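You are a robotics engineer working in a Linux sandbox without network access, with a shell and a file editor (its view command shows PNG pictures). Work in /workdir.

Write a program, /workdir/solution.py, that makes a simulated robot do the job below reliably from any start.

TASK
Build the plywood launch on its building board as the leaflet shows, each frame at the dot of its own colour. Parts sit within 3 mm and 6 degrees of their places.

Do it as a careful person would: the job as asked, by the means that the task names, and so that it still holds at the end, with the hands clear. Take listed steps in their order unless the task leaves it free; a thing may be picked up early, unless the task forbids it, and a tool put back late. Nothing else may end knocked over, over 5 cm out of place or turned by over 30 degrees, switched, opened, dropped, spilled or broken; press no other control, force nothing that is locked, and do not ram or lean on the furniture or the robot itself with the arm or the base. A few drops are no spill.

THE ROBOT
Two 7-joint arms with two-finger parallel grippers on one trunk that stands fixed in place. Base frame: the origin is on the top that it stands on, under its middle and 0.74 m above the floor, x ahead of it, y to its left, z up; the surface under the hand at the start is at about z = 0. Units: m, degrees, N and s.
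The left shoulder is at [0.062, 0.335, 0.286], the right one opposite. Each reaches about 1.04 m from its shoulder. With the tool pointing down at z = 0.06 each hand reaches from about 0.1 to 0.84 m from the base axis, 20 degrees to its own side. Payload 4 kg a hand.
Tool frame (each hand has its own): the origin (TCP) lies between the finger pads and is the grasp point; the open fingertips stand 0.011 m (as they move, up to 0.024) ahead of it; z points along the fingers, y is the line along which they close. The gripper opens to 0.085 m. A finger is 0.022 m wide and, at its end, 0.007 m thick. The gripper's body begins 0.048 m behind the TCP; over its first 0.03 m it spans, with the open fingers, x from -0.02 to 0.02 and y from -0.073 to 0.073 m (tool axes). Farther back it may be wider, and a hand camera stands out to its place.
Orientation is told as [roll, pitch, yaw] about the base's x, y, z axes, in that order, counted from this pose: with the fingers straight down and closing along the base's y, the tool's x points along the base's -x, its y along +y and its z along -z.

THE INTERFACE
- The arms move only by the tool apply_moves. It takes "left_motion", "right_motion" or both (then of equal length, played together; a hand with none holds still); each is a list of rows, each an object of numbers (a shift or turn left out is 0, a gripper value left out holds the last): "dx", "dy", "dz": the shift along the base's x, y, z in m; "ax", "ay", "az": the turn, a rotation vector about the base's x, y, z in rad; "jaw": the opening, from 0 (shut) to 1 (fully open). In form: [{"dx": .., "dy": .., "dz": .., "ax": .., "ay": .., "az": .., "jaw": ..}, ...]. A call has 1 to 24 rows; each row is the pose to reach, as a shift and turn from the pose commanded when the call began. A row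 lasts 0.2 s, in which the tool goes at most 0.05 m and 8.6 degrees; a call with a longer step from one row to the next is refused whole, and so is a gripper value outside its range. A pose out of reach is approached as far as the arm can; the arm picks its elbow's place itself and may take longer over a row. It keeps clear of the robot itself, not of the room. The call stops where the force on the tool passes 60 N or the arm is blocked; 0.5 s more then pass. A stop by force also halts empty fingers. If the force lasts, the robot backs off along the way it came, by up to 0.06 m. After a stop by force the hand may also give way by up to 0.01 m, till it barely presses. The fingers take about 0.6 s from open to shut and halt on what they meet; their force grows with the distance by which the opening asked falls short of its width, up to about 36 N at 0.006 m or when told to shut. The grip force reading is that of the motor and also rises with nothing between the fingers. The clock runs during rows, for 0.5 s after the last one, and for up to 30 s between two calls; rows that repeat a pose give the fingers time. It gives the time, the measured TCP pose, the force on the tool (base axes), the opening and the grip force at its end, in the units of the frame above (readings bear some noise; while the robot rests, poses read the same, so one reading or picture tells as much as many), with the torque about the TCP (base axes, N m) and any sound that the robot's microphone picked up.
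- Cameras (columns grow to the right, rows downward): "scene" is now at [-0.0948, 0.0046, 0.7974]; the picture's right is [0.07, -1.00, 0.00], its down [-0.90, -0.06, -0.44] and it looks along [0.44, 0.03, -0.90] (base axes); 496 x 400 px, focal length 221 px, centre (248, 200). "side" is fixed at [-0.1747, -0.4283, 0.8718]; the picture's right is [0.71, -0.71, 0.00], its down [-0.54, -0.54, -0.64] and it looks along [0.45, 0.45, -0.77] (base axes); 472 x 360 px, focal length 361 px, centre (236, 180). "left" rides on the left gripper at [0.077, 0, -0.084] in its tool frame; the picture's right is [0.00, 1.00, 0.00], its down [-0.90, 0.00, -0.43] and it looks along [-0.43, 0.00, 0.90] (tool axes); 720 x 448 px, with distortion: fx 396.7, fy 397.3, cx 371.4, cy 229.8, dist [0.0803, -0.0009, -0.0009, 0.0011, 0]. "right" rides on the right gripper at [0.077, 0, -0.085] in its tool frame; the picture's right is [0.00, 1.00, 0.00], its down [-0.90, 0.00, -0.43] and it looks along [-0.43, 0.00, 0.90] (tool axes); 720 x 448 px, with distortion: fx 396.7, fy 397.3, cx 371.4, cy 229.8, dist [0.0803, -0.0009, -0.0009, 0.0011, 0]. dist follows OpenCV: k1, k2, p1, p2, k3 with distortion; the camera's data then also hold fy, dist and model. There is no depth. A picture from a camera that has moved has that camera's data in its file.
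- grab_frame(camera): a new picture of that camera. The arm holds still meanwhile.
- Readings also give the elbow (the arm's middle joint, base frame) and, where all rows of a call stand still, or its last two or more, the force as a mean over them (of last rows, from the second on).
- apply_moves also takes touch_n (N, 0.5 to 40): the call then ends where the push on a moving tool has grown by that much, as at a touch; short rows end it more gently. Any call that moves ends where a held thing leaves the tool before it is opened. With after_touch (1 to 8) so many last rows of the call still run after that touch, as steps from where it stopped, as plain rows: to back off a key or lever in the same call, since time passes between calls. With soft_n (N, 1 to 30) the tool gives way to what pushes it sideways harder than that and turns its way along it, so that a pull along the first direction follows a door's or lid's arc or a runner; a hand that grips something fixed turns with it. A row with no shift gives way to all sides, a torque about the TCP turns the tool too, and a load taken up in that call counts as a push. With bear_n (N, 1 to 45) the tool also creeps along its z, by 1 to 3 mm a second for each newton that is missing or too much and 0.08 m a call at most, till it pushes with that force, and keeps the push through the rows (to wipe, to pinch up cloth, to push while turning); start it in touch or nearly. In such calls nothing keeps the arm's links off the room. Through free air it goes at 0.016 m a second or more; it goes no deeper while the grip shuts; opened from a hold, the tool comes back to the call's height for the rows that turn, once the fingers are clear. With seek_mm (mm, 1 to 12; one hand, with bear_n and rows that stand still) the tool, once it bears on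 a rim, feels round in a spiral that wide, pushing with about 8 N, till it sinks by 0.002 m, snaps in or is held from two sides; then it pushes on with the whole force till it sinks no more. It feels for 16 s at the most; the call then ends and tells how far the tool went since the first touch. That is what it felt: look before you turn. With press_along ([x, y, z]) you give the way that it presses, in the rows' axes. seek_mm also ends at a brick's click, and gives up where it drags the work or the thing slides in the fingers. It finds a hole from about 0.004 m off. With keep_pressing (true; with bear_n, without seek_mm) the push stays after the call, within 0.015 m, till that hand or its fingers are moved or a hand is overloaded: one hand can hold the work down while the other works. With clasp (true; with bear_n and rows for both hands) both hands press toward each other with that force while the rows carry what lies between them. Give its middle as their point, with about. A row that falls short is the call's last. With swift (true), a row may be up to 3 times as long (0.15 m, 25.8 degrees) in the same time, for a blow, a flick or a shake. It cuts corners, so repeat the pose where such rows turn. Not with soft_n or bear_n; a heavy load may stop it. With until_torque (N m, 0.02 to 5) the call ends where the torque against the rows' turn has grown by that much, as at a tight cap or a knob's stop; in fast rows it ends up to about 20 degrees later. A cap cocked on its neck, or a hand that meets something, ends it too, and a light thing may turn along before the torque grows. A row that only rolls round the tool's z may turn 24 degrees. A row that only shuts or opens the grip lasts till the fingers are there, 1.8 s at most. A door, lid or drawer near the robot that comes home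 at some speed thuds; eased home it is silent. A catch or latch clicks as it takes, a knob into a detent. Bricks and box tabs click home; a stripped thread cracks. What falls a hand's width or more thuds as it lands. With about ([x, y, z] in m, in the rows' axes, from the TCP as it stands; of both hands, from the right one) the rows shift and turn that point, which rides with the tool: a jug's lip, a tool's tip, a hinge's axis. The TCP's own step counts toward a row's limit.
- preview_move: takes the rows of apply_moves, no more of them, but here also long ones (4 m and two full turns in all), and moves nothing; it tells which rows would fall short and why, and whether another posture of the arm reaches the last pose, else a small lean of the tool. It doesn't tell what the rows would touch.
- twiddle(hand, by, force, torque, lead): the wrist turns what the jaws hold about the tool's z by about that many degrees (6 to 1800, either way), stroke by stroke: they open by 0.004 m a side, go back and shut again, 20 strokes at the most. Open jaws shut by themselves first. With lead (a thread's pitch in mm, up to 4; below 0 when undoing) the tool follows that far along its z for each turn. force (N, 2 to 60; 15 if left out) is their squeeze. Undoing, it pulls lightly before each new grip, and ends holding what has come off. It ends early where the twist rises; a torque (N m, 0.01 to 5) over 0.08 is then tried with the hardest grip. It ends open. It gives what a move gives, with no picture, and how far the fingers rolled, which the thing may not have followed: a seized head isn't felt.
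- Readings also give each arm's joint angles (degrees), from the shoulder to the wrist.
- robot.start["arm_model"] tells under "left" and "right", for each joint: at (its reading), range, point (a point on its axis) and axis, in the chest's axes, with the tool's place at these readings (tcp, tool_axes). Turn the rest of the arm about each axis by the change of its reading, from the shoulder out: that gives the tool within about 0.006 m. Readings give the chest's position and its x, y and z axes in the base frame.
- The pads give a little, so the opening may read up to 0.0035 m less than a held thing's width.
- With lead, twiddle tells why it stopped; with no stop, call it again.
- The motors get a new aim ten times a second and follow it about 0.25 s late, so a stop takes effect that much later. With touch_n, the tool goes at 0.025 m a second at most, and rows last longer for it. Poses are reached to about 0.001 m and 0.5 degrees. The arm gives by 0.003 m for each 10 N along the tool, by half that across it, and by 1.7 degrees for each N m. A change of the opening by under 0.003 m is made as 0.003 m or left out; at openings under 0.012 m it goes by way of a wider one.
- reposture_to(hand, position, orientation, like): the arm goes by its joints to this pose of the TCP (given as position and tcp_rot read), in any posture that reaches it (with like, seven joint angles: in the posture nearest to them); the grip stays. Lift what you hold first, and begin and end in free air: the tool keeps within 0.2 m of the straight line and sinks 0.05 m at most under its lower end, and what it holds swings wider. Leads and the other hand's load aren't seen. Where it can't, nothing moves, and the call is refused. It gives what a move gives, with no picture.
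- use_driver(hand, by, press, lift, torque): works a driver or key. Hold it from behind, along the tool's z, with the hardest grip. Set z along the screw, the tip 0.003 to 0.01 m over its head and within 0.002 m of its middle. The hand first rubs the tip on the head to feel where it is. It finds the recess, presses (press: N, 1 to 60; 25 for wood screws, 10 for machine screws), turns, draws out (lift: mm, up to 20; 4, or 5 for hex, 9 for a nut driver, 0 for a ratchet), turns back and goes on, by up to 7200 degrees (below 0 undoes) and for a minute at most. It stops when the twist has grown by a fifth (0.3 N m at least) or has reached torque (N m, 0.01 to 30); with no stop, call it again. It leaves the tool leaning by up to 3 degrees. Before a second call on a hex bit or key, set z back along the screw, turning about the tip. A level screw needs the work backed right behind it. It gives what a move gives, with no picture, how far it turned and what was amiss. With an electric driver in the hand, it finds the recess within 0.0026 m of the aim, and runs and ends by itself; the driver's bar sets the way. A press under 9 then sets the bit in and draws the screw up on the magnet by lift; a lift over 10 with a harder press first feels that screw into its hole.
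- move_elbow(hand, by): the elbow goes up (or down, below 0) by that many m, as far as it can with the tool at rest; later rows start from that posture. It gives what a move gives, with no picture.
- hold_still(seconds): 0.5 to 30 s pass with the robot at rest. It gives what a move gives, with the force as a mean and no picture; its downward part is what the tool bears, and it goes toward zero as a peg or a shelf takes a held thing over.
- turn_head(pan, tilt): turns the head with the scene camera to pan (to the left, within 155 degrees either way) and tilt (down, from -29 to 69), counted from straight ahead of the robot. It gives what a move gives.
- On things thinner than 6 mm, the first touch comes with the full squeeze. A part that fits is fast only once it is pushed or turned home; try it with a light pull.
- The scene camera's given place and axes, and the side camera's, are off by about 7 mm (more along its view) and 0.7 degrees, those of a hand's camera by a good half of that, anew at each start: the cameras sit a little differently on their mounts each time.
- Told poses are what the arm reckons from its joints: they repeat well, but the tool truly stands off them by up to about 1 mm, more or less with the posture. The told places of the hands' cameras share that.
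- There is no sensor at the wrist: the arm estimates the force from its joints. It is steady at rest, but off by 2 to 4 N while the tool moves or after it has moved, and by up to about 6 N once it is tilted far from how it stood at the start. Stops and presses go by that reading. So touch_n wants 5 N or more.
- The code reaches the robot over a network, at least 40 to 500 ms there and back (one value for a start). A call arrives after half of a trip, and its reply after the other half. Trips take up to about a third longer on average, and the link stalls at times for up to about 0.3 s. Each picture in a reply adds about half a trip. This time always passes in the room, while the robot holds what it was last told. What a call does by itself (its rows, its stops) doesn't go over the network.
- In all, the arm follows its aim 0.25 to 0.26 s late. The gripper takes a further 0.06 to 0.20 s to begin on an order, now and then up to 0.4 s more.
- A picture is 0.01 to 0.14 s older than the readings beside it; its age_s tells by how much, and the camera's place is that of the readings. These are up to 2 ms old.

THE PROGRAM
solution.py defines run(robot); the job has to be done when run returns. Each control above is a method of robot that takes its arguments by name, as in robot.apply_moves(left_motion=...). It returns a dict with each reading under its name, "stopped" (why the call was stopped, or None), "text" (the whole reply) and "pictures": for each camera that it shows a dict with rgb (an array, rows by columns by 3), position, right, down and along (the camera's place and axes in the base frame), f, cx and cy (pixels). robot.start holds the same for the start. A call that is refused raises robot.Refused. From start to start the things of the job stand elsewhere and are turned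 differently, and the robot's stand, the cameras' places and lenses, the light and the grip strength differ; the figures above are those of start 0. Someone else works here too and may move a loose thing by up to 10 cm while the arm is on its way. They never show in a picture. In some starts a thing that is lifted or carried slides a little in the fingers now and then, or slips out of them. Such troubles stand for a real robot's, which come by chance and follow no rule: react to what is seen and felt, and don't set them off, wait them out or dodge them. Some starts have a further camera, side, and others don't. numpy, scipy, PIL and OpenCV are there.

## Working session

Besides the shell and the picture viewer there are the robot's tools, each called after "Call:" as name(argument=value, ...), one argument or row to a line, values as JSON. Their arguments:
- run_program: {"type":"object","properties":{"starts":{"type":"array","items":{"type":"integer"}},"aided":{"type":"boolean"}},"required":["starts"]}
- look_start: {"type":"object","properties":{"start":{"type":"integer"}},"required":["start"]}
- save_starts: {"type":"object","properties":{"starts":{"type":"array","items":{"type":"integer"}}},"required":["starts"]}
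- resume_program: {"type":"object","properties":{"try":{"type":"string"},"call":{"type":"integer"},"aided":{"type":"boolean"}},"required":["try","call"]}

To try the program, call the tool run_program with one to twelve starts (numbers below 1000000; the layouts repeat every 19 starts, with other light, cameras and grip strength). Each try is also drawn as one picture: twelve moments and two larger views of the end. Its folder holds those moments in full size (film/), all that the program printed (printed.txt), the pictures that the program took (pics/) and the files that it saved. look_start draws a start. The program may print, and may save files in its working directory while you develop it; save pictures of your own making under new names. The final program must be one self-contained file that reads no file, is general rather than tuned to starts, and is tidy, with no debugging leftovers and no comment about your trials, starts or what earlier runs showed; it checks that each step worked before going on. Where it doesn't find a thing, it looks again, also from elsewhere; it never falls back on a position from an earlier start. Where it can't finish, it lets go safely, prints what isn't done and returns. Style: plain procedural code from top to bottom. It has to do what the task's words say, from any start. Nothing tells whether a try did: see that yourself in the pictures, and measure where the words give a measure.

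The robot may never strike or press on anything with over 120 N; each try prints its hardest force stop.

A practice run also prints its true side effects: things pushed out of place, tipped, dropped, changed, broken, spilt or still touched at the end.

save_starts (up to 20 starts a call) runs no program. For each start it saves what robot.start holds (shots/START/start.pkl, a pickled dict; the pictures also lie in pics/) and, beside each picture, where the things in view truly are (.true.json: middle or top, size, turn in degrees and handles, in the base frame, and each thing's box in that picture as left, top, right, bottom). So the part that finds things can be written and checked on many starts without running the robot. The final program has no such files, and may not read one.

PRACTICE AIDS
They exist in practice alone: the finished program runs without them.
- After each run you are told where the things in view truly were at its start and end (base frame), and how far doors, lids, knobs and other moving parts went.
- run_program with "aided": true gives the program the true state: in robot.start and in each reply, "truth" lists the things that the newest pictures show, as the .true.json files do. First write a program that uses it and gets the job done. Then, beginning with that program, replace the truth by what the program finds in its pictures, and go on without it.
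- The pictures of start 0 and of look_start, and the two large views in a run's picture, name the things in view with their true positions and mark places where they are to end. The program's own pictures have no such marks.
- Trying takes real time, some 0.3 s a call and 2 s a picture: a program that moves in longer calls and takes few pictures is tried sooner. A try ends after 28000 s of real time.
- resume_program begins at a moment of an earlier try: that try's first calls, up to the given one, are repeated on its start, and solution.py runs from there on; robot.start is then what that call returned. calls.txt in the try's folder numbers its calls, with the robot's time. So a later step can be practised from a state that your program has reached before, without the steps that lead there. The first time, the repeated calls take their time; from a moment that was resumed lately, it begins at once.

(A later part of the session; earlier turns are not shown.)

```bash
cd /workdir && cat p1_camera.py p2_shapes.py p2b_parts.py
```

```text
import functools
import heapq
import itertools

import cv2
import numpy as np
from scipy.optimize import least_squares
from scipy.spatial import ConvexHull
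from scipy.spatial.distance import cdist
from scipy.spatial.transform import Rotation

MM = 0.001
UP = np.array([0.0, 0.0, 1.0])


# ---------------------------------------------------------------- poses (4 x 4 matrices)

def pose(position=(0, 0, 0), rotation=None):
    T = np.eye(4)
    T[:3, 3] = position
    if rotation is not None:
        T[:3, :3] = rotation
    return T


def shift(x=0.0, y=0.0, z=0.0):
    return pose((x, y, z))


def turn(axis, degrees):
    return pose(rotation=Rotation.from_euler(axis, degrees, degrees=True).as_matrix())


def nudge(six):
    """The pose of a shift (m) and a rotation vector (rad)."""
    return pose(six[:3], Rotation.from_rotvec(six[3:]).as_matrix())


def six_of(T):
    return np.r_[T[:3, 3], Rotation.from_matrix(T[:3, :3]).as_rotvec()]


def inv(T):
    return pose(-T[:3, :3].T @ T[:3, 3], T[:3, :3].T)


def carry(T, points):
    return np.asarray(points, float) @ T[:3, :3].T + T[:3, 3]


def length(v):
    return np.sqrt(np.einsum("...i,...i", v, v))


def least(v):
    """The smallest along a short last axis."""
    return functools.reduce(np.minimum, np.moveaxis(v, -1, 0))


def unit(v):
    return v / (length(v)[..., None] + 1e-12)


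def heading(T):
    return np.degrees(np.arctan2(T[1, 0], T[0, 0]))


def tilt(T):
    """Degrees by which the z axis of a pose, or of rows of poses, is off straight up."""
    return np.degrees(np.arccos(np.clip(T[..., 2, 2], -1, 1)))


def difference(A, B):
    """Distance (m) and angle (degrees) between two poses."""
    six = six_of(inv(A) @ B)
    return np.linalg.norm(six[:3]), np.degrees(np.linalg.norm(six[3:]))


# ---------------------------------------------------------------- cameras

def project(view, points):
    """Pixels of points in the base frame; what is behind or far beside the camera lands far outside."""
    c = carry(inv(view["pose"]), points)
    z = np.maximum(c[..., 2], 1e-4)
    x, y = np.clip(c[..., 0] / z, -2, 2), np.clip(c[..., 1] / z, -2, 2)
    k1, k2, p1, p2, k3 = view["dist"]
    r2 = np.minimum(x * x + y * y, 2.5)
    radial = 1 + r2 * (k1 + r2 * (k2 + r2 * k3))
    u = x * radial + 2 * p1 * x * y + p2 * (r2 + 2 * x * x)
    v = y * radial + p1 * (r2 + 2 * y * y) + 2 * p2 * x * y
    pixels = np.stack([u * view["K"][0, 0] + view["K"][0, 2], v * view["K"][1, 1] + view["K"][1, 2]], -1)
    pixels[c[..., 2] < 0.01] = -9999
    return pixels


def rays(view, pixels):
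    flat = cv2.undistortPoints(np.asarray(pixels, float).reshape(-1, 1, 2), view["K"], view["dist"]).reshape(-1, 2)
    return np.c_[flat, np.ones(len(flat))] @ view["pose"][:3, :3].T


def at_height(view, pixels, z):
    d, eye = rays(view, pixels), view["pose"][:3, 3]
    return eye + d * ((z - eye[2]) / np.minimum(d[:, 2], -1e-6))[:, None]


def sample(image, pixels):
    shape = pixels.shape[:-1]
    grid = pixels.reshape(-1, shape[-1], 2).astype(np.float32)
    out = [cv2.remap(image, grid[i:i + 30000], None, cv2.INTER_LINEAR, borderMode=cv2.BORDER_REPLICATE)
           for i in range(0, len(grid), 30000)]
    return np.concatenate(out).reshape(shape + image.shape[2:])


def in_picture(view, pixels, margin=0):
    h, w = view["rgb"].shape[:2]
    return ((pixels[..., 0] >= margin) & (pixels[..., 0] <= w - 1 - margin)
            & (pixels[..., 1] >= margin + 2) & (pixels[..., 1] <= h - 1 - margin))


# ---------------------------------------------------------------- shapes (sizes in mm)

def box(x0, x1, y0, y1):
    return [(x0, y0), (x1, y0), (x1, y1), (x0, y1)]


def ring(radius, x=0, y=0):
    return [(x + radius * np.cos(a), y + radius * np.sin(a)) for a in np.linspace(0, 2 * np.pi, 28, endpoint=False)]


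def prism(loops, z0, z1, place=np.eye(4)):
    """Outlines (the first outside, the others holes) drawn out from z0 to z1. With z0 == z1 it is a print."""
    return {"loops": [np.array(loop, float) * MM for loop in loops], "z": (z0 * MM, z1 * MM), "place": place}


def along_x(loops, x0, x1):
    """A prism whose outline is given as (y, z)."""
    return prism(loops, x0, x1, turn("z", 90) @ turn("x", 90))


def along_y(loops, y0, y1):
    """A prism whose outline is given as (x, z)."""
    return prism(loops, -y1, -y0, turn("x", 90))


def mirrored(half):
    """An outline that is the same on both sides of its second axis, from its half."""
    return half + [(-a, b) for a, b in reversed(half) if a]


def lifted(item, flat, z):
    """Points of a prism's outline plane at the level z, in the shape's frame."""
    return carry(item["place"], np.c_[flat, np.full(len(flat), z)])


def dotted(loop, step):
    """The corners of an outline, with more points between them."""
    return np.concatenate([np.linspace(a, b, int(length(b - a) / step) + 1, endpoint=False) for a, b in zip(loop, np.roll(loop, -1, 0))])


def shape(prisms, step=1.5, unseen=()):
    """Solids, points along their edges and points all over their skin. The unseen prisms are solid but add no edges."""
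    rows, solids, skin = [], [], []

    def add_edge(a, b, place, left=np.zeros(3), right=np.zeros(3)):
        count = max(1, int(round(length(b - a) / (step * MM))))
        points = carry(place, a + np.outer((np.arange(count) + 0.5) / count, b - a))
        rows.extend(np.c_[points, np.tile((np.array([unit(b - a), left, right]) @ place[:3, :3].T).ravel(), (count, 1))])

    for item in prisms:
        z0, z1 = item["z"]
        for loop in item["loops"]:
            for before, here, after in zip(np.roll(loop, 1, 0), loop, np.roll(loop, -1, 0)):
                for z in sorted({z0, z1}):
                    add_edge(np.r_[here, z], np.r_[after, z], item["place"])
                if z1 > z0:
                    sides = [np.cross(unit(np.r_[d, 0]), UP) for d in (here - before, after - here)]
                    add_edge(np.r_[here, z0], np.r_[here, z1], item["place"], *(sides if sides[0] @ sides[1] > 0.9 else []))
    for item in list(prisms) + list(unseen):
        if item["z"][1] > item["z"][0]:
            (z0, z1), corners = item["z"], np.concatenate(item["loops"])
            solids.append({"into": inv(item["place"]), "z": item["z"], "from": corners,
                           "to": np.concatenate([np.roll(loop, -1, 0) for loop in item["loops"]]),
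                           "faces": [[lifted(item, dotted(loop, 0.04), z) for loop in item["loops"]] for z in (z0, z1)]})
            grid = np.stack(np.meshgrid(*map(np.arange, corners.min(0), corners.max(0), [0.006] * 2)), -1).reshape(-1, 2)
            skin += [lifted(item, grid[within(solids[-1], grid)], z) for z in (z0, z1)]
            skin += [lifted(item, dotted(loop, 0.004), z) for loop in item["loops"] for z in np.linspace(z0, z1, int((z1 - z0) / 0.005) + 2)]
    rows = np.array(rows).reshape(-1, 12)
    return {"points": rows[:, :3], "tangents": rows[:, 3:6], "sides": (rows[:, 6:9], rows[:, 9:]), "solids": solids,
            "skin": np.concatenate([rows[:, :3]] + skin)}


def middle_of(model):
    return (model["points"].min(0) + model["points"].max(0)) / 2


def merged(things):
    """One shape of several, given as (shape, pose)."""
    def directions(pick):
        return np.concatenate([pick(model) @ T[:3, :3].T for model, T in things])

    return {"points": np.concatenate([carry(T, model["points"]) for model, T in things]),
            "tangents": directions(lambda model: model["tangents"]),
            "sides": (directions(lambda model: model["sides"][0]), directions(lambda model: model["sides"][1])),
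            "solids": [{**solid, "into": solid["into"] @ inv(T)} for model, T in things for solid in model["solids"]]}


def within(solid, flat):
    a, b = solid["from"], solid["to"]
    x, y = flat[:, :1], flat[:, 1:2]
    spans = (a[:, 1] > y) != (b[:, 1] > y)
    slope = (b[:, 0] - a[:, 0]) / np.where(a[:, 1] == b[:, 1], 1, b[:, 1] - a[:, 1])
    return (spans & (x < a[:, 0] + (y - a[:, 1]) * slope)).sum(1) % 2 == 1


def hidden(eye, points, things):
    """Which of the points lie, seen from the eye, behind any of the things, given as (shape, pose)."""
    def side(p, q, r):
        return (q[..., 0] - p[..., 0]) * (r[..., 1] - p[..., 1]) > (q[..., 1] - p[..., 1]) * (r[..., 0] - p[..., 0])

    out = np.zeros(len(points), bool)
    points = points + 0.5 * MM * unit(eye - points)
    for model, T in things:
        for solid in model["solids"]:
            into = solid["into"] @ inv(T)
            e = carry(into, eye)
            d = carry(into, points) - e
            ends = (np.array(solid["z"]) - e[2]) / np.where(abs(d[:, 2:]) < 1e-9, 1e-9, d[:, 2:])
            t0, t1 = np.maximum(least(ends), 0), np.minimum(-least(-ends), 1)
            p, q = e[:2] + t0[:, None] * d[:, :2], e[:2] + t1[:, None] * d[:, :2]
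            a, b = solid["from"], solid["to"]
            near = np.flatnonzero(~out & (t0 < t1) & (least(np.minimum(np.maximum(p, q) - a.min(0), a.max(0) - np.minimum(p, q))) > 0))
            if len(near):
                p, q = p[near, None], q[near, None]
                crosses = (side(p, q, a) != side(p, q, b)) & (side(a, b, p) != side(a, b, q))
                out[near] = crosses.any(1) | within(solid, p[:, 0])
    return out


def paint(mask, solids, to_pixels):
    """Fills the outlines of solids in a mask."""
    for solid in solids:
        lower, upper = [[np.round(to_pixels(loop) * 8).astype(np.int32) for loop in face] for face in solid["faces"]]
        if min(loop.min() for loop in lower + upper) > -9999 * 8:
            for face in (lower, upper):
                cv2.fillPoly(mask, face, 1, shift=3)
            for a, b in zip(lower, upper):
                for side in np.stack([a, b, np.roll(b, 1, 0), np.roll(a, 1, 0)], 1):
                    cv2.fillConvexPoly(mask, side, 1, shift=3)
    return mask


def silhouette(view, things):
    mask = np.zeros(view["rgb"].shape[:2], np.uint8)
    for model, T in things:
        paint(mask, model["solids"], lambda points: project(view, carry(T, points)))
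    return mask


def grown(mask, pixels):
    return cv2.dilate(mask, cv2.getStructuringElement(cv2.MORPH_ELLIPSE, (2 * pixels + 1,) * 2))


# ---------------------------------------------------------------- the kit
# The boat's frame: x to the bow from the red station, y to port, z up from the bench.
# A part's own frame lies the same way, with its origin under its middle.

STATIONS = {"red": 0, "orange": 50, "yellow": 100, "green": 150, "blue": 200, "purple": 247}
FRAME_WIDTHS = {"red": 70, "orange": 85.2, "yellow": 98.2, "green": 92, "blue": 77, "purple": 46}


def board_shape():
    items = [prism([box(-39.7, 309.7, -64.8, 64.8)], 0, 12)]
    items += [prism([ring(9.8, x, -51.35)], 12.05, 12.05) for x in STATIONS.values()]
    items += [prism([box(x - 0.87, x + 0.87, -39.1, 57.2)], 12.05, 12.05) for x in STATIONS.values()]
    for x in (25, 175, 224):
        for s in (1, -1):
            items.append(along_x([[(s * 2.2, 12), (s * 10.2, 12), (s * 10.2, 27), (s * 3.7, 27), (s * 2.2, 25.5)]], x - 10, x + 10))
    items.append(along_y([[(-15.4, 12), (-15.4, 25.5), (-16.9, 27), (-23.4, 27), (-23.4, 12)]], -10, 10))
    items.append(along_y([[(260.6, 12), (275, 12), (275, 24), (266.5, 24)]], -10, 10))
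    return shape(items, 2.5)


def keel_shape():
    top = []
    for x in reversed(STATIONS.values()):
        top += [(x + 4.2, 36), (x + 2.2, 34), (x + 2.2, 18), (x - 2.2, 18), (x - 2.2, 34), (x - 4.2, 36)]
    outline = [(-15, 0), (260, 0), (291, 62), (269, 62), (257, 36)] + top + [(-15, 36)]
    return shape([along_y([[(x - 138, z) for x, z in outline]], -2, 2)])


def frame_shape(colour):
    w = FRAME_WIDTHS[colour] / 2
    half = [(0, 18), (2.2, 18), (2.2, 2), (4.2, 0), (0.5 * w, 0), (0.84 * w, 18.3), (w, 46.5), (w, 62)]
    if colour != "purple":
        half += [(26.2, 62), (24.2, 60), (24.2, 52), (19.8, 52), (19.8, 60), (17.8, 62)]
    if colour not in ("orange", "blue"):
        half += [(8, 62), (8, 67.5), (6.5, 69)]
    return shape([along_x([mirrored(half)], -2, 2)] + [along_x([ring(10, 0, 43)], x, x) for x in (-2.05, 2.05)])


def deck_shape(edge, middle, slots, extras):
    outline = [(x - middle, y) for x, y in edge] + [(x - middle, -y) for x, y in reversed(edge)]
    return shape([prism([outline] + [box(x - middle - 2.8, x - middle + 2.8, -8.6, 8.6) for x in slots], 0, 4)] + extras)


def wheelhouse_shape():
    items = [prism([box(-25, 25, -22, 22), box(-22, 22, -19, 19)], 0, 44)]
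    items += [along_x([box(y - 5.6, y + 5.6, 24.5, 38)], 25.05, 25.05) for y in (-13.5, 0, 13.5)]
    items += [along_y([box(x - 6, x + 6, z, 38)], y, y) for y in (-22.05, 22.05) for x, z in ((15, 24.5), (0, 24.5), (-15, 3.5))]
    return shape(items)


def keel_rack_shape():
    return shape([prism([box(-110, 110, -60, 60)], 0, 4)]
                 + [prism([box(x - 8, x + 8, y + s * 2.8, y + s * 6.6)], 4, 22) for x in (-80, 80) for y in (-45, 0, 45) for s in (1, -1)], 2.5)


def frame_rack_shape():
    return shape([prism([box(-74, 74, -94.5, 94.5)], 0, 4)]
                 + [prism([box(x + s * 3.5, x + s * 6.7, y - 22, y + 22)], 4, 14) for x in (-52.5, 0, 52.5) for y in (-65, 65) for s in (1, -1)], 2.5)


SHAPES = {
    "board": board_shape(),
    "keel rack": keel_rack_shape(),
    "frame rack": frame_rack_shape(),
    "mast stand": shape([prism([ring(14)], 0, 4), prism([ring(7)], 4, 22)]),
    "leaflet": shape([prism([box(-210, 210, 0, 305.5)], 0, 0, turn("x", 60.2))], 4),
    "next kit": shape([prism([box(553, 760, -52, 142)], 0, 15), prism([box(600, 642, 55, 135)], 0, 70),
                       prism([box(566, 658, -50, -14)], 0, 45), prism([box(590, 760, 170, 205)], 0, 20)]
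                      + [prism([box(532, 548, y, y + 85)], 0, 0.2) for y in range(-360, 490, 85)], 6),
    "keel": keel_shape(),
    **{colour + " frame": frame_shape(colour) for colour in STATIONS},
    "saddle": shape([along_x([mirrored([(0, 14), (2.25, 14), (2.25, 2), (4.25, 0), (11.8, 0), (11.8, 22)])], -19.9, 19.9)]),
    "stringer": shape([along_y([mirrored([(103, 5), (105.5, 0), (113, 0), (113, 15)])], -2, 2)]),
    "aft deck": deck_shape([(-15, 35), (0, 37.5), (50, 45.6), (100, 52), (124, 52)], 54.5, (0, 100),
                           [prism([box(-12.4, 33.4, -15.9, 15.9)], 4, 17.5), prism([ring(6, 10.5)], 17.5, 31.5),
                            prism([ring(2.5, -39.5, 24)], 4, 15.3), prism([ring(2.5, -39.5, -24)], 4, 15.3)]),
    "fore deck": deck_shape([(126, 52), (150, 50.2), (200, 42.7), (247, 27.2), (293.3, 3)], 209.5, (150, 247),
                            [prism([box(-40.1, 3.1, -18.6, 18.6)], 4, 16.5)]),
    "wheelhouse": wheelhouse_shape(),
    "roof": shape([prism([box(-28.5, 28.5, -25.5, 25.5)], 7, 10), prism([box(-21.5, 21.5, -18.5, 18.5)], 0, 7),
                   prism([ring(7.8), ring(3.3)], 10, 23.5)]),
    "funnel": shape([prism([ring(12), ring(6.4)], 0, 41.7), prism([ring(12)], 30, 30)]),
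    "bollard": shape([prism([ring(6.9)], 12.7, 16), prism([ring(5.85)], 0, 12.7)], 1),
    "mast": shape([prism([ring(4.3)], 70.2, 77.4), prism([ring(2.9)], 0, 70.2)], 1),
}

# The parts in the leaflet's order, with their places (mm).
BUILD = ([("keel", 138, 0, 12)] + [(colour + " frame", x, 0, 12) for colour, x in STATIONS.items()]
         + [("saddle", 75, 0, 34), ("saddle", 125, 0, 34), ("stringer", 100, -22, 59), ("stringer", 100, 22, 59),
            ("aft deck", 54.5, 0, 74), ("fore deck", 209.5, 0, 74), ("funnel", 65, 0, 92), ("wheelhouse", 191, 0, 78),
            ("roof", 191, 0, 115), ("bollard", 15, -24, 78), ("bollard", 15, 24, 78), ("mast", 191, 0, 127)])

# For each part: the turn after which it is the same (0: any), how far (mm) above its place it is clear of the boat and
# how far above it it begins to fit in, and the part that it sits on, where that one has some play.
FITS = {
    "keel": (360, 15, 15, None), **{colour + " frame": (180, 36, 36, None) for colour in STATIONS},
    "saddle": (180, 47, 14, None), "stringer": (180, 15, 15, None), "aft deck": (360, 7, 7, None), "fore deck": (360, 7, 7, None),
    "funnel": (0, 14, 14, "aft deck"), "wheelhouse": (360, 14, 14, "fore deck"), "roof": (180, 7, 7, "wheelhouse"),
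    "bollard": (0, 12, 12, "aft deck"), "mast": (0, 12, 12, "roof"),
}

# Where a part is gripped: the place of the fingertips (mm), the closing line's turn from y (None: any),
# the part's width there (mm), and a cost for the less handy grips.
GRIPS = {
    "keel": [(-13, 0, 22, 0, 4, 0), (37, 0, 22, 0, 4, 1), (-63, 0, 22, 0, 4, 2)],
    **{colour + " frame": [(0, 0, 46, 90, 4, 0), (0, 0, 55, 90, 4, 0.8), (0, 14, 48, 90, 4, 1.5), (0, -14, 48, 90, 4, 1.5)] for colour in STATIONS},
    "saddle": [(0, 0, 8, 0, 23.8, 0), (0, 0, 15, 0, 23.8, 1), (0, 0, 15, 90, 39.8, 1)],
    "stringer": [(x, 0, 7, 0, 4, abs(x) / 40) for x in (25, -25, 0, 50, -50, 75, -75)],
    "aft deck": [(10.5, 0, 6.5, 0, 31.8, 0), (10.5, 0, 6.5, 90, 45.8, 0.5)],
    "fore deck": [(-18.5, 0, 6.5, 0, 37.2, 0), (-18.5, 0, 6.5, 90, 43.2, 0.5)],
    "wheelhouse": [(0, 0, 22, 0, 44, 0), (0, 0, 22, 90, 50, 0.3)],
    "roof": [(0, 0, 12, None, 15.6, 0.3), (0, 0, 3, 0, 51, 0), (0, 0, 3, 90, 57, 0.2)],
    "funnel": [(0, 0, 20, None, 24, 0)],
    "bollard": [(0, 0, 4, None, 14, 0), (0, 0, 9, None, 14, 1.5)],
    "mast": [(0, 0, 62, None, 8.6, 0)],
}

# Opposite faces by which a part can be pinched however it lies: the axis across them, their places on it (mm)
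# and, where they taper, by how much they may fall short of these.
PINCHES = {
    "keel": [("y", -2, 2), ("z", 0, 36)],
    **{colour + " frame": [("x", -2, 2), ("y", -width / 2, width / 2), ("z", 0, 62), ("z", 0, 69)] for colour, width in FRAME_WIDTHS.items()},
    "saddle": [("x", -19.9, 19.9), ("y", -11.8, 11.8), ("z", 0, 22)],
    "stringer": [("y", -2, 2), ("z", 5, 15)],
    "aft deck": [("x", -12.4, 33.4), ("y", -15.9, 15.9), ("y", -38.4, 38.4, 2), ("z", 0, 4), ("z", 0, 17.5)],
    "fore deck": [("x", -40.1, 3.1), ("y", -18.6, 18.6), ("y", -34, 34, 3), ("z", 0, 4), ("z", 0, 16.5)],
    "wheelhouse": [("x", -25, 25), ("y", -22, 22), ("z", 0, 44)],
    "roof": [("x", -28.5, 28.5), ("x", -21.5, 21.5), ("x", -7.8, 7.8), ("y", -25.5, 25.5), ("y", -18.5, 18.5), ("y", -7.8, 7.8), ("z", 0, 10)],
    "funnel": [("y", -12, 12), ("z", 0, 41.7)],
    "bollard": [("y", -6.9, 6.9), ("y", -5.85, 5.85), ("z", 0, 16)],
    "mast": [("y", -4.3, 4.3), ("y", -2.9, 2.9)],
}


# ---------------------------------------------------------------- the hand

TOOL_DOWN = pose(rotation=np.diag([-1.0, 1.0, -1.0]))
CAMERA_MOUNT = pose((0.077, 0, -0.0845), np.array([[0, -0.90183, -0.43209], [1, 0, 0], [0, -0.43209, 0.90183]]))
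FULL_OPENING = 0.085


def fingertip(opening):
    """How far the fingertips stand ahead of the TCP."""
    return np.sqrt(0.05715 ** 2 - (opening / 2 - 0.006) ** 2) - 0.033


def hand_boxes(opening):
    """The hand as boxes (x0, x1, y0, y1, z0, z1) in the tool's frame, in mm; those that its camera can see come first."""
    y, tip = opening / 2 / MM, fingertip(opening) / MM
    finger = [(-11, 11, y, y + 7, tip - 38, tip), (-11, 11, y, y + 13, tip - 40, tip - 6),
              (-14, 14, y, y + 30, tip - 58, tip - 39), (-19.5, 19.5, y - 1, y + 13, -70, tip - 48),
              (-14, 14, y + 13, 60 + y / 3, -80, tip - 56)]
    return np.array(finger + [(a, b, -d, -c, e, f) for a, b, c, d, e, f in finger]
                    + [(-20, 20, -42, 42, -100, -48), (-38, 38, -38, 38, -170, -96), (-56, -32, -20, 20, -124, -81),
                       (38, 98, -22, 22, -130, -81), (30, 80, -46, 46, -175, -128)])


def hand_shape(opening, boxes=10):
    return shape([], unseen=[prism([box(a - 1, b + 1, c - 0.3, d + 0.3)], e, f + 1) for a, b, c, d, e, f in hand_boxes(opening)[:boxes]])


def hand_corners(opening):
    return hand_boxes(opening)[:, [(x, y, z) for x in (0, 1) for y in (2, 3) for z in (4, 5)]].reshape(-1, 3) * MM


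@functools.cache
def hand_edges(opening):
    """Points along the edges of the hand's boxes."""
    pairs = [(a, a + bit) for a in range(8) for bit in (1, 2, 4) if not a & bit]
    return np.concatenate([np.linspace(corners[a], corners[b], int(length(corners[b] - corners[a]) / 0.005) + 2)
                           for corners in hand_corners(opening).reshape(-1, 8, 3) for a, b in pairs])
```

```bash
cd /workdir && cat p3_fit.py p4_arm.py p5_see.py
```

```text
# ---------------------------------------------------------------- fitting shapes to the edges in pictures

def edges_in_view(view, model, T, screens):
    """The numbers of a shape's edge points that the view shows, their pixels and the directions across them."""
    eye = view["pose"][:3, 3]
    points = carry(T, model["points"])
    sight = carry(inv(T), eye) - model["points"]
    outline = (model["sides"][0] * sight).sum(1) * (model["sides"][1] * sight).sum(1) <= 0
    pixels = project(view, points)
    along = project(view, carry(T, model["points"] + MM * model["tangents"])) - pixels
    seen = np.flatnonzero(outline & in_picture(view, pixels, 5) & (np.linalg.norm(along, axis=1) * np.linalg.norm(sight, axis=1) > 0.2 * MM * view["K"][0, 0]))
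    seen = seen[~hidden(eye, points[seen], [(model, T)] + view["screens"] + list(screens))]
    return seen, pixels[seen], unit(along[seen])[:, ::-1] * [1, -1]


def edge_strength(view, pixels, across, offsets):
    """How strong an edge, lying as expected, is at each offset across each pixel."""
    if "slopes" not in view:
        smooth = cv2.GaussianBlur(np.sqrt(view["rgb"].astype(np.float32) + 8) * 20, (0, 0), 0.7)
        view["slopes"] = [cv2.Scharr(smooth, -1, dx, 1 - dx, scale=1 / 32) for dx in (1, 0)]
    along = across[:, ::-1] * [1, -1]
    line = pixels[:, None] + offsets[:, None] * across[:, None]
    gx, gy = [sum(sample(slope, line + k * along[:, None]) for k in (-1.5, 0, 1.5)) / 3 for slope in view["slopes"]]
    normal = np.linalg.norm(gx * across[:, :1, None] + gy * across[:, 1:, None], axis=2)
    askew = np.linalg.norm(gx * along[:, :1, None] + gy * along[:, 1:, None], axis=2)
    return np.maximum(normal - askew, 0)


def linearise(shots, x, offsets, screens, most):
    """Edge strengths across all seen points, and how far (pixels) each point moves across its edge with each unknown."""
    strengths, rates = [np.zeros((0, len(offsets)))], [np.zeros((0, len(x)))]
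    for view, model, place in shots:
        seen, pixels, across = edges_in_view(view, model, place(x), screens)
        keep = np.unique(np.linspace(0, len(seen) - 1, min(len(seen), most)).astype(int))
        if len(keep):
            points, pixels, across = model["points"][seen[keep]], pixels[keep], across[keep]
            strengths.append(edge_strength(view, pixels, across, offsets))
            rates.append(np.stack([((project(view, carry(place(x + d), points)) - pixels) * across).sum(1) / 1e-5
                                   for d in 1e-5 * np.eye(len(x))], 1))
    return np.concatenate(strengths), np.concatenate(rates)


def search(shots, x, ranges, screens):
    """The best values of the unknowns on a grid that reaches so far about x."""
    offsets = np.arange(-80.0, 81.0)
    strength, rates = linearise(shots, x, offsets, screens, 500 // len(shots))
    if len(rates) < 10:
        return x
    sweeps = np.percentile(abs(rates), 85, axis=0) * ranges
    step = 1.0
    while np.prod(2 * np.ceil(sweeps / step) + 1) > 30000:
        step *= 1.15
    axes = [np.linspace(-r, r, 2 * int(n) + 1) if n else [0.0] for r, n in zip(ranges, np.ceil(sweeps / step))]
    grid = np.stack(np.meshgrid(*axes), -1).reshape(-1, len(x))
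    merit = cv2.dilate((strength / (strength + 6)).astype(np.float32), np.ones((1, 2 * int(step / 2) + 1)))
    merit = cv2.GaussianBlur(merit, (7, 1), 0.4 * step)
    merit[:, [0, -1]] = 0
    total = np.zeros(len(grid))
    for row, rate in zip(merit, rates):
        total += row[np.clip(grid @ rate + 80.5, 0, 160).astype(int)]
    return x + grid[np.argmax(total * (1 - 0.03 * ((grid / np.maximum(ranges, 1e-9)) ** 2).sum(1)))]


def fit(shots, spreads, ranges=None, screens=(), x=None):
    """Finds the unknowns x that lay shapes on their edges. A shot is (view, shape, function from x to the shape's pose).

    Returns x, the share of the seen edge points that lie on an edge, and their number."""
    spreads = np.array(spreads, float)
    x = np.zeros(len(spreads)) if x is None else x
    if ranges is not None:
        for part in (1, 0.3):
            x = search(shots, x, np.array(ranges, float) * part, screens)
    offsets = np.arange(-4, 4.01, 0.25)
    for reach in (2.0, 1.3, 1.0, 0.8):
        strength, rates = linearise(shots, x, offsets, screens, 700)
        if len(rates) < 10:
            return x, 0.0, len(rates)
        strength = cv2.GaussianBlur(strength, (7, 1), 1.3)
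        peak = (strength[:, 1:-1] >= strength[:, :-2]) & (strength[:, 1:-1] > strength[:, 2:])
        best = 1 + np.argmax(peak * np.sqrt(strength[:, 1:-1]) * np.exp(-0.5 * (offsets[1:-1] / reach) ** 2), 1)
        a, b, c = [strength[np.arange(len(best)), best + k] for k in (-1, 0, 1)]
        found = offsets[best] + 0.25 * np.clip((a - c) / np.minimum(2 * (a - 2 * b + c), -1e-6), -0.5, 0.5)
        trust = peak.any(1) * b ** 2 / (b ** 2 + 16)
        step = np.zeros(len(x))
        for _ in range(6):
            weight = trust / (1 + ((found - rates @ step) / (0.6 * reach)) ** 2)
            step = np.linalg.solve(rates.T @ (rates * weight[:, None]) + np.diag(spreads ** -2.0),
                                   rates.T @ (weight * found) - x / spreads ** 2)
        x = x + step
    return x, float(np.mean((abs(found - rates @ step) < 1.0) & (trust > 0.3))), len(rates)


# ---------------------------------------------------------------- what the program knows as it goes

HANDS = ("left", "right")
cell = {}


class Trouble(Exception):
    """A step that didn't work out."""


class Blocked(Trouble):
    """A move that the arm can't make."""


def other(hand):
    return HANDS[1 - HANDS.index(hand)]


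def tool_pose(hand):
    reading = cell["reading"]
    rotation = Rotation.from_euler("xyz", reading[hand + "_tcp_rot"], degrees=True).as_matrix()
    return pose(reading[hand + "_position"], rotation) @ TOOL_DOWN


def joints(hand):
    return np.array(cell["reading"][hand + "_joint angles"], float)


def opening(hand):
    return float(np.clip(cell["reading"][hand + "_opening"], 0, FULL_OPENING))


# ---------------------------------------------------------------- the arms' kinematics

def arm_chain(hand, angles):
    """For rows of joint angles: a point on each joint's axis, the axes, and the tool's pose."""
    start = cell["start"]
    model = start["arm_model"][hand]
    turns = np.radians(angles - model["at"])
    R = np.tile(np.array(start["chest axes"], float).T, (len(angles), 1, 1))
    p = np.tile(np.array(start["chest position"], float), (len(angles), 1))
    points, axes = [], []
    for k, (point, axis) in enumerate(zip(np.array(model["point"]), unit(np.array(model["axis"])))):
        points.append(R @ point + p)
        axes.append(R @ axis)
        R = R @ Rotation.from_rotvec(turns[:, k, None] * axis).as_matrix()
        p = points[-1] - R @ point
    tools = np.tile(np.eye(4), (len(angles), 1, 1))
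    tools[:, :3, :3] = R @ np.array(model["tool_axes"]).T
    tools[:, :3, 3] = R @ np.array(model["tcp"]) + p
    return np.stack(points, 1), np.stack(axes, 1), tools


def shoulder(hand):
    start = cell["start"]
    return start["chest position"] + np.array(start["arm_model"][hand]["point"][0]) @ start["chest axes"]


def reach(hand, angles, goal, rounds=12):
    """From each row of joint angles, the least change that brings the tool to the goal; and whether it got there."""
    angles = np.array(angles, float)
    for _ in range(rounds):
        points, axes, tools = arm_chain(hand, angles)
        miss = np.c_[goal[:3, 3] - tools[:, :3, 3],
                     0.3 * Rotation.from_matrix(goal[:3, :3] @ tools[:, :3, :3].transpose(0, 2, 1)).as_rotvec()]
        there = np.linalg.norm(miss, axis=1) < 0.3 * MM
        if there.all():
            break
        J = np.concatenate([np.cross(axes, tools[:, None, :3, 3] - points), 0.3 * axes], 2)
        step = (J @ np.linalg.solve(J.transpose(0, 2, 1) @ J + 1e-4 * np.eye(6), miss[..., None]))[..., 0]
        angles += np.degrees(step / np.maximum(1, abs(step).max(1, keepdims=True) / 0.6))
    return angles, there


def joint_room(hand, angles):
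    """Degrees to spare at the tightest joint; the joints that turn about the links count less."""
    limits = np.array(cell["start"]["arm_model"][hand]["range"])
    return (np.minimum(angles - limits[:, 0], limits[:, 1] - angles) * [0.4, 1, 0.4, 2, 0.4, 1, 0.4]).min(1)


def arm_balls(points):
    """Middles and radii of balls that cover the arm from the shoulder to the wrist's last joint."""
    links = [(1, 3, (0, 0.25, 0.5, 0.75)), (3, 5, (0, 0.25, 0.5, 0.75)), (5, 6, (0, 0.35, 0.7, 1))]
    middles = [points[:, a] + t * (points[:, b] - points[:, a]) for a, b, steps in links for t in steps]
    return np.stack(middles, 1), np.array([65, 55, 50, 55, 70, 50, 45, 45, 60, 45, 42, 42]) * MM


# ---------------------------------------------------------------- the room

def to_segment(points, a, b):
    a, b = np.array(a, float), np.array(b, float)
    t = np.clip((points - a) @ (b - a) / ((b - a) @ (b - a)), 0, 1)
    return length(points - a - t[..., None] * (b - a))


def to_box(points, low, high):
    inside = np.minimum(points - low, high - points)
    return length(np.minimum(inside, 0)) - np.maximum(least(inside), 0)


def to_furniture(points):
    """Distance to the two walls and to the leaflets that stand behind the building board."""
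    x, y, _ = np.moveaxis(carry(inv(cell["board"]), points), -1, 0)
    room = np.minimum(x + 0.44, 0.505 - y)
    for leaflet in cell["leaflets"]:
        x, y, z = np.moveaxis(carry(inv(leaflet), points), -1, 0)
        beside, before = abs(x) - 0.213, np.maximum(0.498 * z - 0.867 * (y + 0.003), z - 0.268)
        room = np.minimum(room, np.where((beside > 0) & (before > 0), np.hypot(beside, before), np.maximum(beside, before)))
    return room


def to_column(points, hand):
    foot = shoulder(hand)
    return np.minimum(to_segment(points, (*foot[:2], 0), (*foot[:2], 0.2)) - 0.048,
                      length(points - (*foot[:2], 0.286)) - 0.068)


def to_robot(points, hand, rivals=None):
    """Distance to the head's post and to the other arm, as it stands or else in any of the rival postures."""
    post = np.minimum(to_segment(points, (-0.01, 0, 0.09), (-0.12, 0, 0.8)) - 0.03,
                      to_box(points, np.array([-0.07, -0.045, 0]), np.array([0.07, 0.045, 0.095])))
    room = np.minimum(post, to_column(points, other(hand)))
    hand_balls = np.array([(0, 0, 0, 35), (0, 0, -45, 70), (0, 0, -120, 58), (65, 0, -110, 52), (55, 0, -155, 60)]) * MM
    if other(hand) in cell["held"]:
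        thing = cell["held"][other(hand)]
        hand_balls = np.r_[hand_balls, [(*point, 0.015) for point in part_points(thing["kind"], thing["in hand"], 24)]]
    places, _, tools = arm_chain(other(hand), np.array([joints(other(hand))] if rivals is None else rivals))
    middles, radii = arm_balls(places)
    for arm, tool in zip(middles, tools):
        gaps = cdist(points.reshape(-1, 3), np.r_[arm, carry(tool, hand_balls[:, :3])]) - np.r_[radii, hand_balls[:, 3]]
        room = np.minimum(room, least(gaps).reshape(room.shape))
    return room


def arm_room(hand, angles, load, rivals=None):
    """For rows of joint angles, the room (m) about the arm and about the points that ride with the tool."""
    points, _, tools = arm_chain(hand, angles)
    middles, radii = arm_balls(points)
    arm = np.minimum(np.minimum(to_furniture(middles), to_robot(middles, hand, rivals)), middles[..., 2] - 0.09)
    arm[:, 6:] = np.minimum(arm[:, 6:], to_column(middles[:, 6:], hand))
    riders = load @ tools[:, :3, :3].transpose(0, 2, 1) + tools[:, None, :3, 3]
    about = np.minimum(np.minimum(to_furniture(riders), to_robot(riders, hand, rivals)), to_column(riders, hand))
    return np.minimum((arm - radii)[:, 1:].min(1), about.min(1))


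def best_posture(hand, goals, load, rivals=None, margin=0.009):
    """Joint angles at the first of the goals from which the arm goes best along all of them, and their cost."""
    side = 1 if hand == "left" else -1
    to_wrist = carry(goals[0], (0, 0, -0.31)) - shoulder(hand)
    bearing = np.degrees(np.arctan2(to_wrist[1], to_wrist[0]))
    last = side * (heading(goals[0] @ TOOL_DOWN) - bearing)
    seeds = [(-side * bearing + k * swing, 15 + 0.4 * abs(swing), swing, 105, 0, 60, 180 - last)
             for swing in (-75, -50, -25, -10, 0, 10, 25, 50, 75) for k in (0.4, 0.9)]
    angles, good = reach(hand, seeds, goals[0], 16)
    first = angles = (angles[good] + 180) % 360 - 180
    cost = np.zeros(len(first))
    for goal in goals:
        if not len(first):
            break
        angles, there = reach(hand, angles, goal)
        spare, room = joint_room(hand, angles), arm_room(hand, angles, load, rivals)
        elbow = arm_chain(hand, angles)[0][:, 3, 2]
        cost = np.maximum(cost, 0.1 * np.maximum(15 - spare, 0) + 60 * np.maximum(0.04 - room, 0) + 3 * (0.71 - elbow)
                          + 0.003 * abs(angles[:, 2]))
        good = there & (spare > 4) & (room > margin)
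        first, angles, cost = first[good], angles[good], cost[good]
    return (first[np.argmin(cost)], cost.min()) if len(first) else (None, np.inf)


# ---------------------------------------------------------------- things on the bench

def obstacles(without=None):
    """All that stands on the bench, as (shape, pose)."""
    return cell["fixtures"] + [(SHAPES[thing["kind"]], thing["pose"]) for thing in cell["things"]
                               if thing["pose"] is not None and thing is not without]


def cloud(things):
    return np.concatenate([carry(T, model["skin"]) for model, T in things] + [np.zeros((0, 3))])


def skyline():
    """A function that gives the height of the highest thing within about 3 cm of points."""
    def index(points):
        return tuple(np.moveaxis(np.clip((points[..., :2] + 1) / 0.01, 0, 199).astype(int), -1, 0))

    points = cloud(obstacles())
    heights = np.full((200, 200), 0.05 if cell["fixtures"] else 0.11, np.float32)
    np.maximum.at(heights, index(points), points[:, 2])
    heights = cv2.dilate(heights, np.ones((7, 7)))
    return lambda places: heights[index(places)]


def bench_room(tool, width):
    """The hand's room above the mat, which the fingertips may graze."""
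    return min(0.03, carry(tool, hand_corners(width))[:, 2].min() + 0.002)


def hand_room(tool, width, points, room=None):
    """The distance from the hand at this pose and opening to the nearest of the points; at most the room given, else that above the mat."""
    room = bench_room(tool, width) if room is None else room
    local = carry(inv(tool), points)
    local = local[(abs(local[:, 0]) < 0.13) & (abs(local[:, 1]) < 0.1) & (local[:, 2] < 0.055)]
    for b in hand_boxes(width) * MM:
        margin = max(room, 0)
        near = (local[:, 2] < b[5] + margin) & (local[:, 0] > b[0] - margin) & (local[:, 0] < b[1] + margin)
        room = to_box(local[near], b[0::2], b[1::2]).min(initial=room)
    return room


def part_points(kind, T, count):
    own = SHAPES[kind]["points"]
    return carry(T, own[::max(1, len(own) // count)])


def load_with(width, kind=None, in_hand=None):
    """Points of a hand and of the part that it holds, in the tool's frame."""
    return hand_corners(width) if kind is None else np.r_[hand_corners(width), part_points(kind, in_hand, 60)]


def load_of(hand):
    thing = cell["held"].get(hand, {})
    return load_with(opening(hand), thing.get("kind"), thing.get("in hand"))


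# ---------------------------------------------------------------- moving

def holds(hand, width):
    """Whether the fingers stand about as far apart as a part is wide."""
    return width - min(0.005, 0.7 * width) < opening(hand) < width + 0.004


def held_pose(hand):
    return tool_pose(hand) @ cell["held"][hand]["in hand"]


def lose_track(thing, T, fallen):
    """Notes that a part is no longer at the pose T, and whether it may have fallen over."""
    thing.update(pose=None, home=False, last=carry(T, middle_of(SHAPES[thing["kind"]])), fallen=fallen)


def send(command, **arguments):
    try:
        cell["reading"] = getattr(cell["robot"], command)(**arguments)
    except cell["robot"].Refused as refusal:
        raise Blocked(f"{command} was refused: {refusal}") from None
    for hand in list(cell["held"]):
        if not holds(hand, cell["held"][hand]["width"]):
            lose_track(cell["held"][hand], held_pose(hand), True)
            thing = cell["held"].pop(hand)
            note("LOST", cell["reading"]["stopped"], opening(hand), brief(tool_pose(hand)))  # DEV
            send("hold_still", seconds=1)
            note("then", cell["reading"]["stopped"], opening(hand))  # DEV
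            raise Trouble(f"the {thing['kind']} slipped out of the fingers")
    return cell["reading"]


def rows_to(hand, goal, step):
    now = tool_pose(hand)
    way = np.r_[goal[:3, 3] - now[:3, 3], Rotation.from_matrix(goal[:3, :3] @ now[:3, :3].T).as_rotvec()]
    count = int(np.ceil(max(min(np.linalg.norm(way[:3]) / step, 24), np.linalg.norm(way[3:]) / 0.12, 1)))
    return [dict(zip(("dx", "dy", "dz", "ax", "ay", "az"), (way * k / count).tolist())) for k in range(1, count + 1)]


def move(hand, goal, step=0.03, **options):
    """A short, straight move of the tool."""
    return send("apply_moves", **{hand + "_motion": rows_to(hand, goal, step)}, **options)


def check_arrived(hand, goal):
    distance, angle = difference(tool_pose(hand), goal)
    if distance > 0.006 or angle > 3:
        note("SHORT", "%.1f mm %.1f deg" % (distance * 1e3, angle), cell["reading"]["text"][:300])  # DEV
        raise Blocked(f"the {hand} hand didn't get there ({cell['reading']['stopped'] or 'out of reach'})")


def move_freely(hand, goal, step=0.03):
    move(hand, goal, step)
    check_arrived(hand, goal)


def move_exactly(hand, goal):
    """A move that is made good till the readings agree with the goal."""
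    for _ in range(3):
        move_freely(hand, goal, 0.01)
        distance, angle = difference(tool_pose(hand), goal)
        if distance < 0.0003 and angle < 0.2:
            break


def set_opening(hand, width):
    send("apply_moves", **{hand + "_motion": [{"jaw": float(np.clip(width / FULL_OPENING, 0, 1))}] * 2})


def headroom(hand, angles, load, heights):
    """For rows of joint angles, how far the points that ride with the tool are above the things on the bench."""
    tools = arm_chain(hand, angles)[2]
    riders = load @ tools[:, :3, :3].transpose(0, 2, 1) + tools[:, None, :3, 3]
    return (riders[..., 2] - heights(riders)).min(1)


def way_is_clear(hand, start, end, load, heights):
    """Whether the arm can go straight by its joints between two postures."""
    angles = np.linspace(start, end, max(3, int(abs(end - start).max() / 4)))
    tcp = arm_chain(hand, angles)[2][:, :3, 3]
    if to_segment(tcp, tcp[0], tcp[-1] + 1e-6).max() > 0.15 or tcp[:, 2].min() < min(tcp[[0, -1], 2]) - 0.035:
        return False
    if headroom(hand, angles, load, heights).min() < 0.018:
        return False
    room = arm_room(hand, angles, load)
    return bool((room > np.minimum(0.025, np.minimum(room[0], room[-1]) - 0.002)).all())


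def ladder(hand, T, start, load, heights):
    """(Pose, posture) pairs above a pose of the tool, clear of all things, that it can go straight to: right up, else aslant."""
    needed = min(arm_room(hand, start[None], load)[0] - 0.002, 0.009)
    lowest = min(headroom(hand, start[None], load, heights)[0] - 0.001, 0.02)
    for way in [UP] + [carry(turn("z", yaw), (0.8, 0, 1)) for yaw in range(0, 360, 45)]:
        rungs, angles = [], start
        for rise in np.arange(0, 0.3, 0.025):
            [angles], [there] = reach(hand, [angles], shift(*rise * way) @ T)
            above = headroom(hand, angles[None], load, heights)[0]
            if not there or joint_room(hand, angles[None])[0] < 1 or arm_room(hand, angles[None], load)[0] < needed or above < lowest:
                break
            if above > 0.02:
                rungs.append((shift(*rise * way) @ T, angles))
        if rungs:
            return rungs[:1] + rungs[1:6:2]
    return []


def plan_way(hand, goal, angles, barred):
    """The (pose, posture) pairs of a short way: straight up, on by the joints, and to straight above the goal."""
    load, heights, random = load_of(hand), skyline(), np.random.default_rng(len(barred))
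    starts, ends = ladder(hand, tool_pose(hand), joints(hand), load, heights), ladder(hand, goal, angles, load, heights)
    if not starts or not ends:
        raise Blocked(f"the {hand} hand has no room to rise")
    between = starts[0][1] + random.uniform(-0.3, 1.3, (600, 1)).clip(0, 1) * (ends[0][1] - starts[0][1])
    between += random.normal(0, 1, (600, 7)) * random.uniform(0.3, 1, (600, 1)) * [35, 25, 25, 25, 25, 25, 30]
    good = ((joint_room(hand, between) > 6) & (arm_room(hand, between, load) > 0.04) & (headroom(hand, between, load, heights) > 0.04)
            & (arm_chain(hand, between)[2][:, 2, 2] < 0.2))
    stops = starts + ends + [(arm_chain(hand, q[None])[2][0], q) for q in between[good][:80]]
    postures = np.array([q for _, q in stops])
    last = range(len(starts), len(starts) + len(ends))
    costs = abs(postures[:, None] - postures).max(2) + 40
    costs[:, last] += [200 * T[2, 3] for T, _ in ends]
    queue = [(200 * T[2, 3] + costs[k, last].min(), 200 * T[2, 3], [k]) for k, (T, _) in enumerate(starts)]
    reached = set()
    while queue:
        _, cost, way = heapq.heappop(queue)
        if way[-1] in reached or (len(way) > 1 and (any(abs(postures[way[-2:]] - leg).max() < 12 for leg in barred)
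                                                    or not way_is_clear(hand, *postures[way[-2:]], load, heights))):
            continue
        if way[-1] in last:
            return [stops[k] for k in way]
        reached.add(way[-1])
        for k in set(range(len(starts), len(stops))) - reached:
            step = cost + costs[way[-1], k]
            heapq.heappush(queue, (step + (0 if k in last else costs[k, last].min()), step, way + [k]))
    raise Blocked(f"the {hand} arm has no clear way")


def travel(hand, goal, angles=None):
    """Takes the tool up, over everything on the bench, and down to the goal."""
    if angles is None:
        angles = best_posture(hand, [goal], load_of(hand))[0]
    if angles is None:
        raise Blocked(f"the {hand} arm has no posture for the place")
    barred = []
    while len(barred) < 5:
        way = plan_way(hand, goal, angles, barred)
        if way[0][0][2, 3] > tool_pose(hand)[2, 3] + 0.003:
            move_freely(hand, way[0][0])
        for (_, before), (T, posture) in zip(way, way[1:]):
            rotation = Rotation.from_matrix(T[:3, :3] @ TOOL_DOWN[:3, :3]).as_euler("xyz", degrees=True)
            try:
                send("reposture_to", hand=hand, position=T[:3, 3].tolist(), orientation=rotation.tolist(), like=posture.tolist())
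            except Blocked:
                note("refused", hand, np.round(before), np.round(posture))  # DEV
                barred.append(np.array([before, posture]))
                break
            check_arrived(hand, T)
        else:
            if way[-1][0][2, 3] > goal[2, 3] + 0.003:
                move_freely(hand, goal)
            return
    raise Blocked(f"the {hand} arm has no way that the robot takes")


def upright(position, yaw, lean=0):
    """The tool pointing down; a lean above 0 tips the fingers toward the camera's side."""
    return pose(position) @ turn("z", yaw) @ turn("y", lean) @ TOOL_DOWN


def park(hand):
    """Takes the hand up and aside, out of the other arm's way."""
    if hand == "left":
        goal = upright((0.33, cell["board"][1, 3] + 0.28, 0.3), 180)
    else:
        goal = upright((0.27, -0.6, 0.3), 130)
    if difference(tool_pose(hand), goal)[0] > 0.02:
        travel(hand, goal)
    cell["parked"][hand] = joints(hand)


def alone(hand):
    """The other arm's posture as it will be when the hand works by itself."""
    return [cell["parked"][other(hand)]]


# ---------------------------------------------------------------- pictures

def as_view(camera, picture):
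    u, _, v = np.linalg.svd(np.array([picture["right"], picture["down"], picture["along"]], float).T)
    view = {"camera": camera, "rgb": np.ascontiguousarray(picture["rgb"], np.uint8), "told": pose(picture["position"], u @ v),
            "K": np.array([[picture["f"], 0, picture["cx"]], [0, picture.get("fy", picture["f"]), picture["cy"]], [0, 0, 1.0]]),
            "dist": np.array(picture.get("dist", np.zeros(5)), float), "screens": []}
    view["pose"] = view["told"] @ cell["mount"].get(camera, np.eye(4))
    return view


def blocked_pixels(view):
    """Where a hand's picture shows the robot, a leaflet or the room instead of the mat and what is on it."""
    hand, eye = view["camera"], view["pose"][:3, 3]
    h, w = view["rgb"].shape[:2]
    d = unit(rays(view, np.stack(np.meshgrid(np.arange(4, w, 8), np.arange(4, h, 8)), -1)))
    end = np.minimum(eye[2] / np.maximum(-d[:, 2], 1e-3), 1.0)
    ground = carry(inv(cell["board"]), eye + end[:, None] * d)
    far, hit = np.full(len(d), 0.05), (end > 0.99) | (ground[:, 0] < -0.42) | (abs(ground[:, 1] - 0.065) > 0.42)
    for _ in range(30):
        points = eye + far[:, None] * d
        room = np.minimum(np.minimum(to_furniture(points), to_robot(points, hand)), to_column(points, hand))
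        hit |= room < 0.001
        far = np.minimum(far + np.maximum(room, 0.006), end)
    mask = cv2.resize(hit.reshape(-1, len(range(4, w, 8))).astype(np.uint8), (w, h), interpolation=cv2.INTER_NEAREST)
    return grown(mask | silhouette(view, view["screens"]), 3)


def take_picture(camera):
    view = as_view(camera, cell["robot"].grab_frame(camera=camera)["pictures"][camera])
    view["n"] = DEV.get("pics", 0)  # DEV
    if camera in HANDS:
        view["tool"] = view["told"] @ inv(CAMERA_MOUNT)
        view["opening"] = opening(camera)
        view["screens"] = [(hand_shape(opening(camera)), view["tool"])]
        view["blocked"] = blocked_pixels(view)
    return view


def looking_at(point, distance, yaw, lean):
    """The tool's pose that puts the point in the middle of its camera's picture."""
    T = upright((0, 0, 0), yaw, lean)
    return pose(point - carry(T @ CAMERA_MOUNT, (0, 0, distance))) @ T


def spot_board(view):
    """How well the head's picture shows a bright oblong of the board's size with green mat on all sides, and its rough pose."""
    rgb = view["rgb"].astype(np.float32)
    light = np.minimum(rgb.min(2) / np.percentile(rgb.min(2), 99.5), 1)
    green = np.clip((rgb[..., 1] / (rgb[..., 0] + 1) - 1.08) / 0.2, 0, 1)
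    grid = np.stack(np.meshgrid(np.arange(-0.6, 0.6, 0.003), np.arange(-0.35, 0.35, 0.003), [0.0]), -1)[:, :, 0]
    best = (-1, None)
    for yaw in range(-130, -49, 2):
        places = carry(shift(0.33, 0, 0.012) @ turn("z", yaw), grid)
        pixels = project(view, places)
        bright, mat = sample(light, pixels), sample(green, pixels)
        sides = [np.roll(cv2.blur(mat, size), sign * far, axis) for size, far, axis in (((115, 5), 25, 0), ((5, 41), 62, 1)) for sign in (1, -1)]
        merit = cv2.blur(bright - mat, (115, 41)) + np.sqrt(np.maximum(sides, 0)).mean(0)
        at = np.unravel_index(np.argmax(merit), merit.shape)
        if merit[at] > best[0]:
            best = (merit[at], pose(places[at] * [1, 1, 0]) @ turn("z", yaw) @ shift(-0.135))
    return best


def calibrate(hand, views):
    """Finds how the hand's camera sits on its mount, and the board's pose, from pictures of the board."""
    board, model = cell["board"], SHAPES["board"]
    flat, share, _ = fit([(views[0], model, lambda x: board @ shift(0.135) @ nudge(np.r_[x[:3], 0, 0, x[3]]) @ shift(-0.135))],
                         [0.03, 0.03, 0.007, 0.04], [0.036, 0.036, 0.008, 0.05])
    board = board @ shift(0.135) @ nudge(np.r_[flat[:3], 0, 0, flat[3]]) @ shift(-0.135)
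    seen = []
    for view in views:
        x, share, count = fit([(view, model, lambda x: board @ shift(0.135) @ nudge(x) @ shift(-0.135))],
                              [0.015] * 3 + [0.02] * 3, [0.018, 0.018, 0.006, 0, 0, 0.012])
        if share > 0.5 and count > 150:
            seen.append((view["told"], inv(view["pose"]) @ board @ shift(0.135) @ nudge(x) @ shift(-0.135), view))
    if len(seen) < 2:
        raise Trouble(f"the {hand} camera didn't see the board well")
    board = pose(board[:3, 3] * [1, 1, 0], board[:3, :3])
    spreads = np.array([0.005] * 3 + [0.006] * 3 + [0.03, 0.03, 0.0003, 0.0005, 0.0005, 0.04])
    corners = np.array([(x, y, 0.012) for x in (-0.04, 0.31) for y in (-0.065, 0.065)])

    def misses(x):
        return np.concatenate([(carry(told @ nudge(x[:6]) @ T, corners) - carry(board @ nudge(x[6:]), corners)).ravel() / 0.0007
                               for told, T, _ in seen] + [x / spreads])

    result = least_squares(misses, np.zeros(12), x_scale=spreads)
    cell["mount"][hand] = nudge(result.x[:6])
    return board @ nudge(result.x[6:])
```

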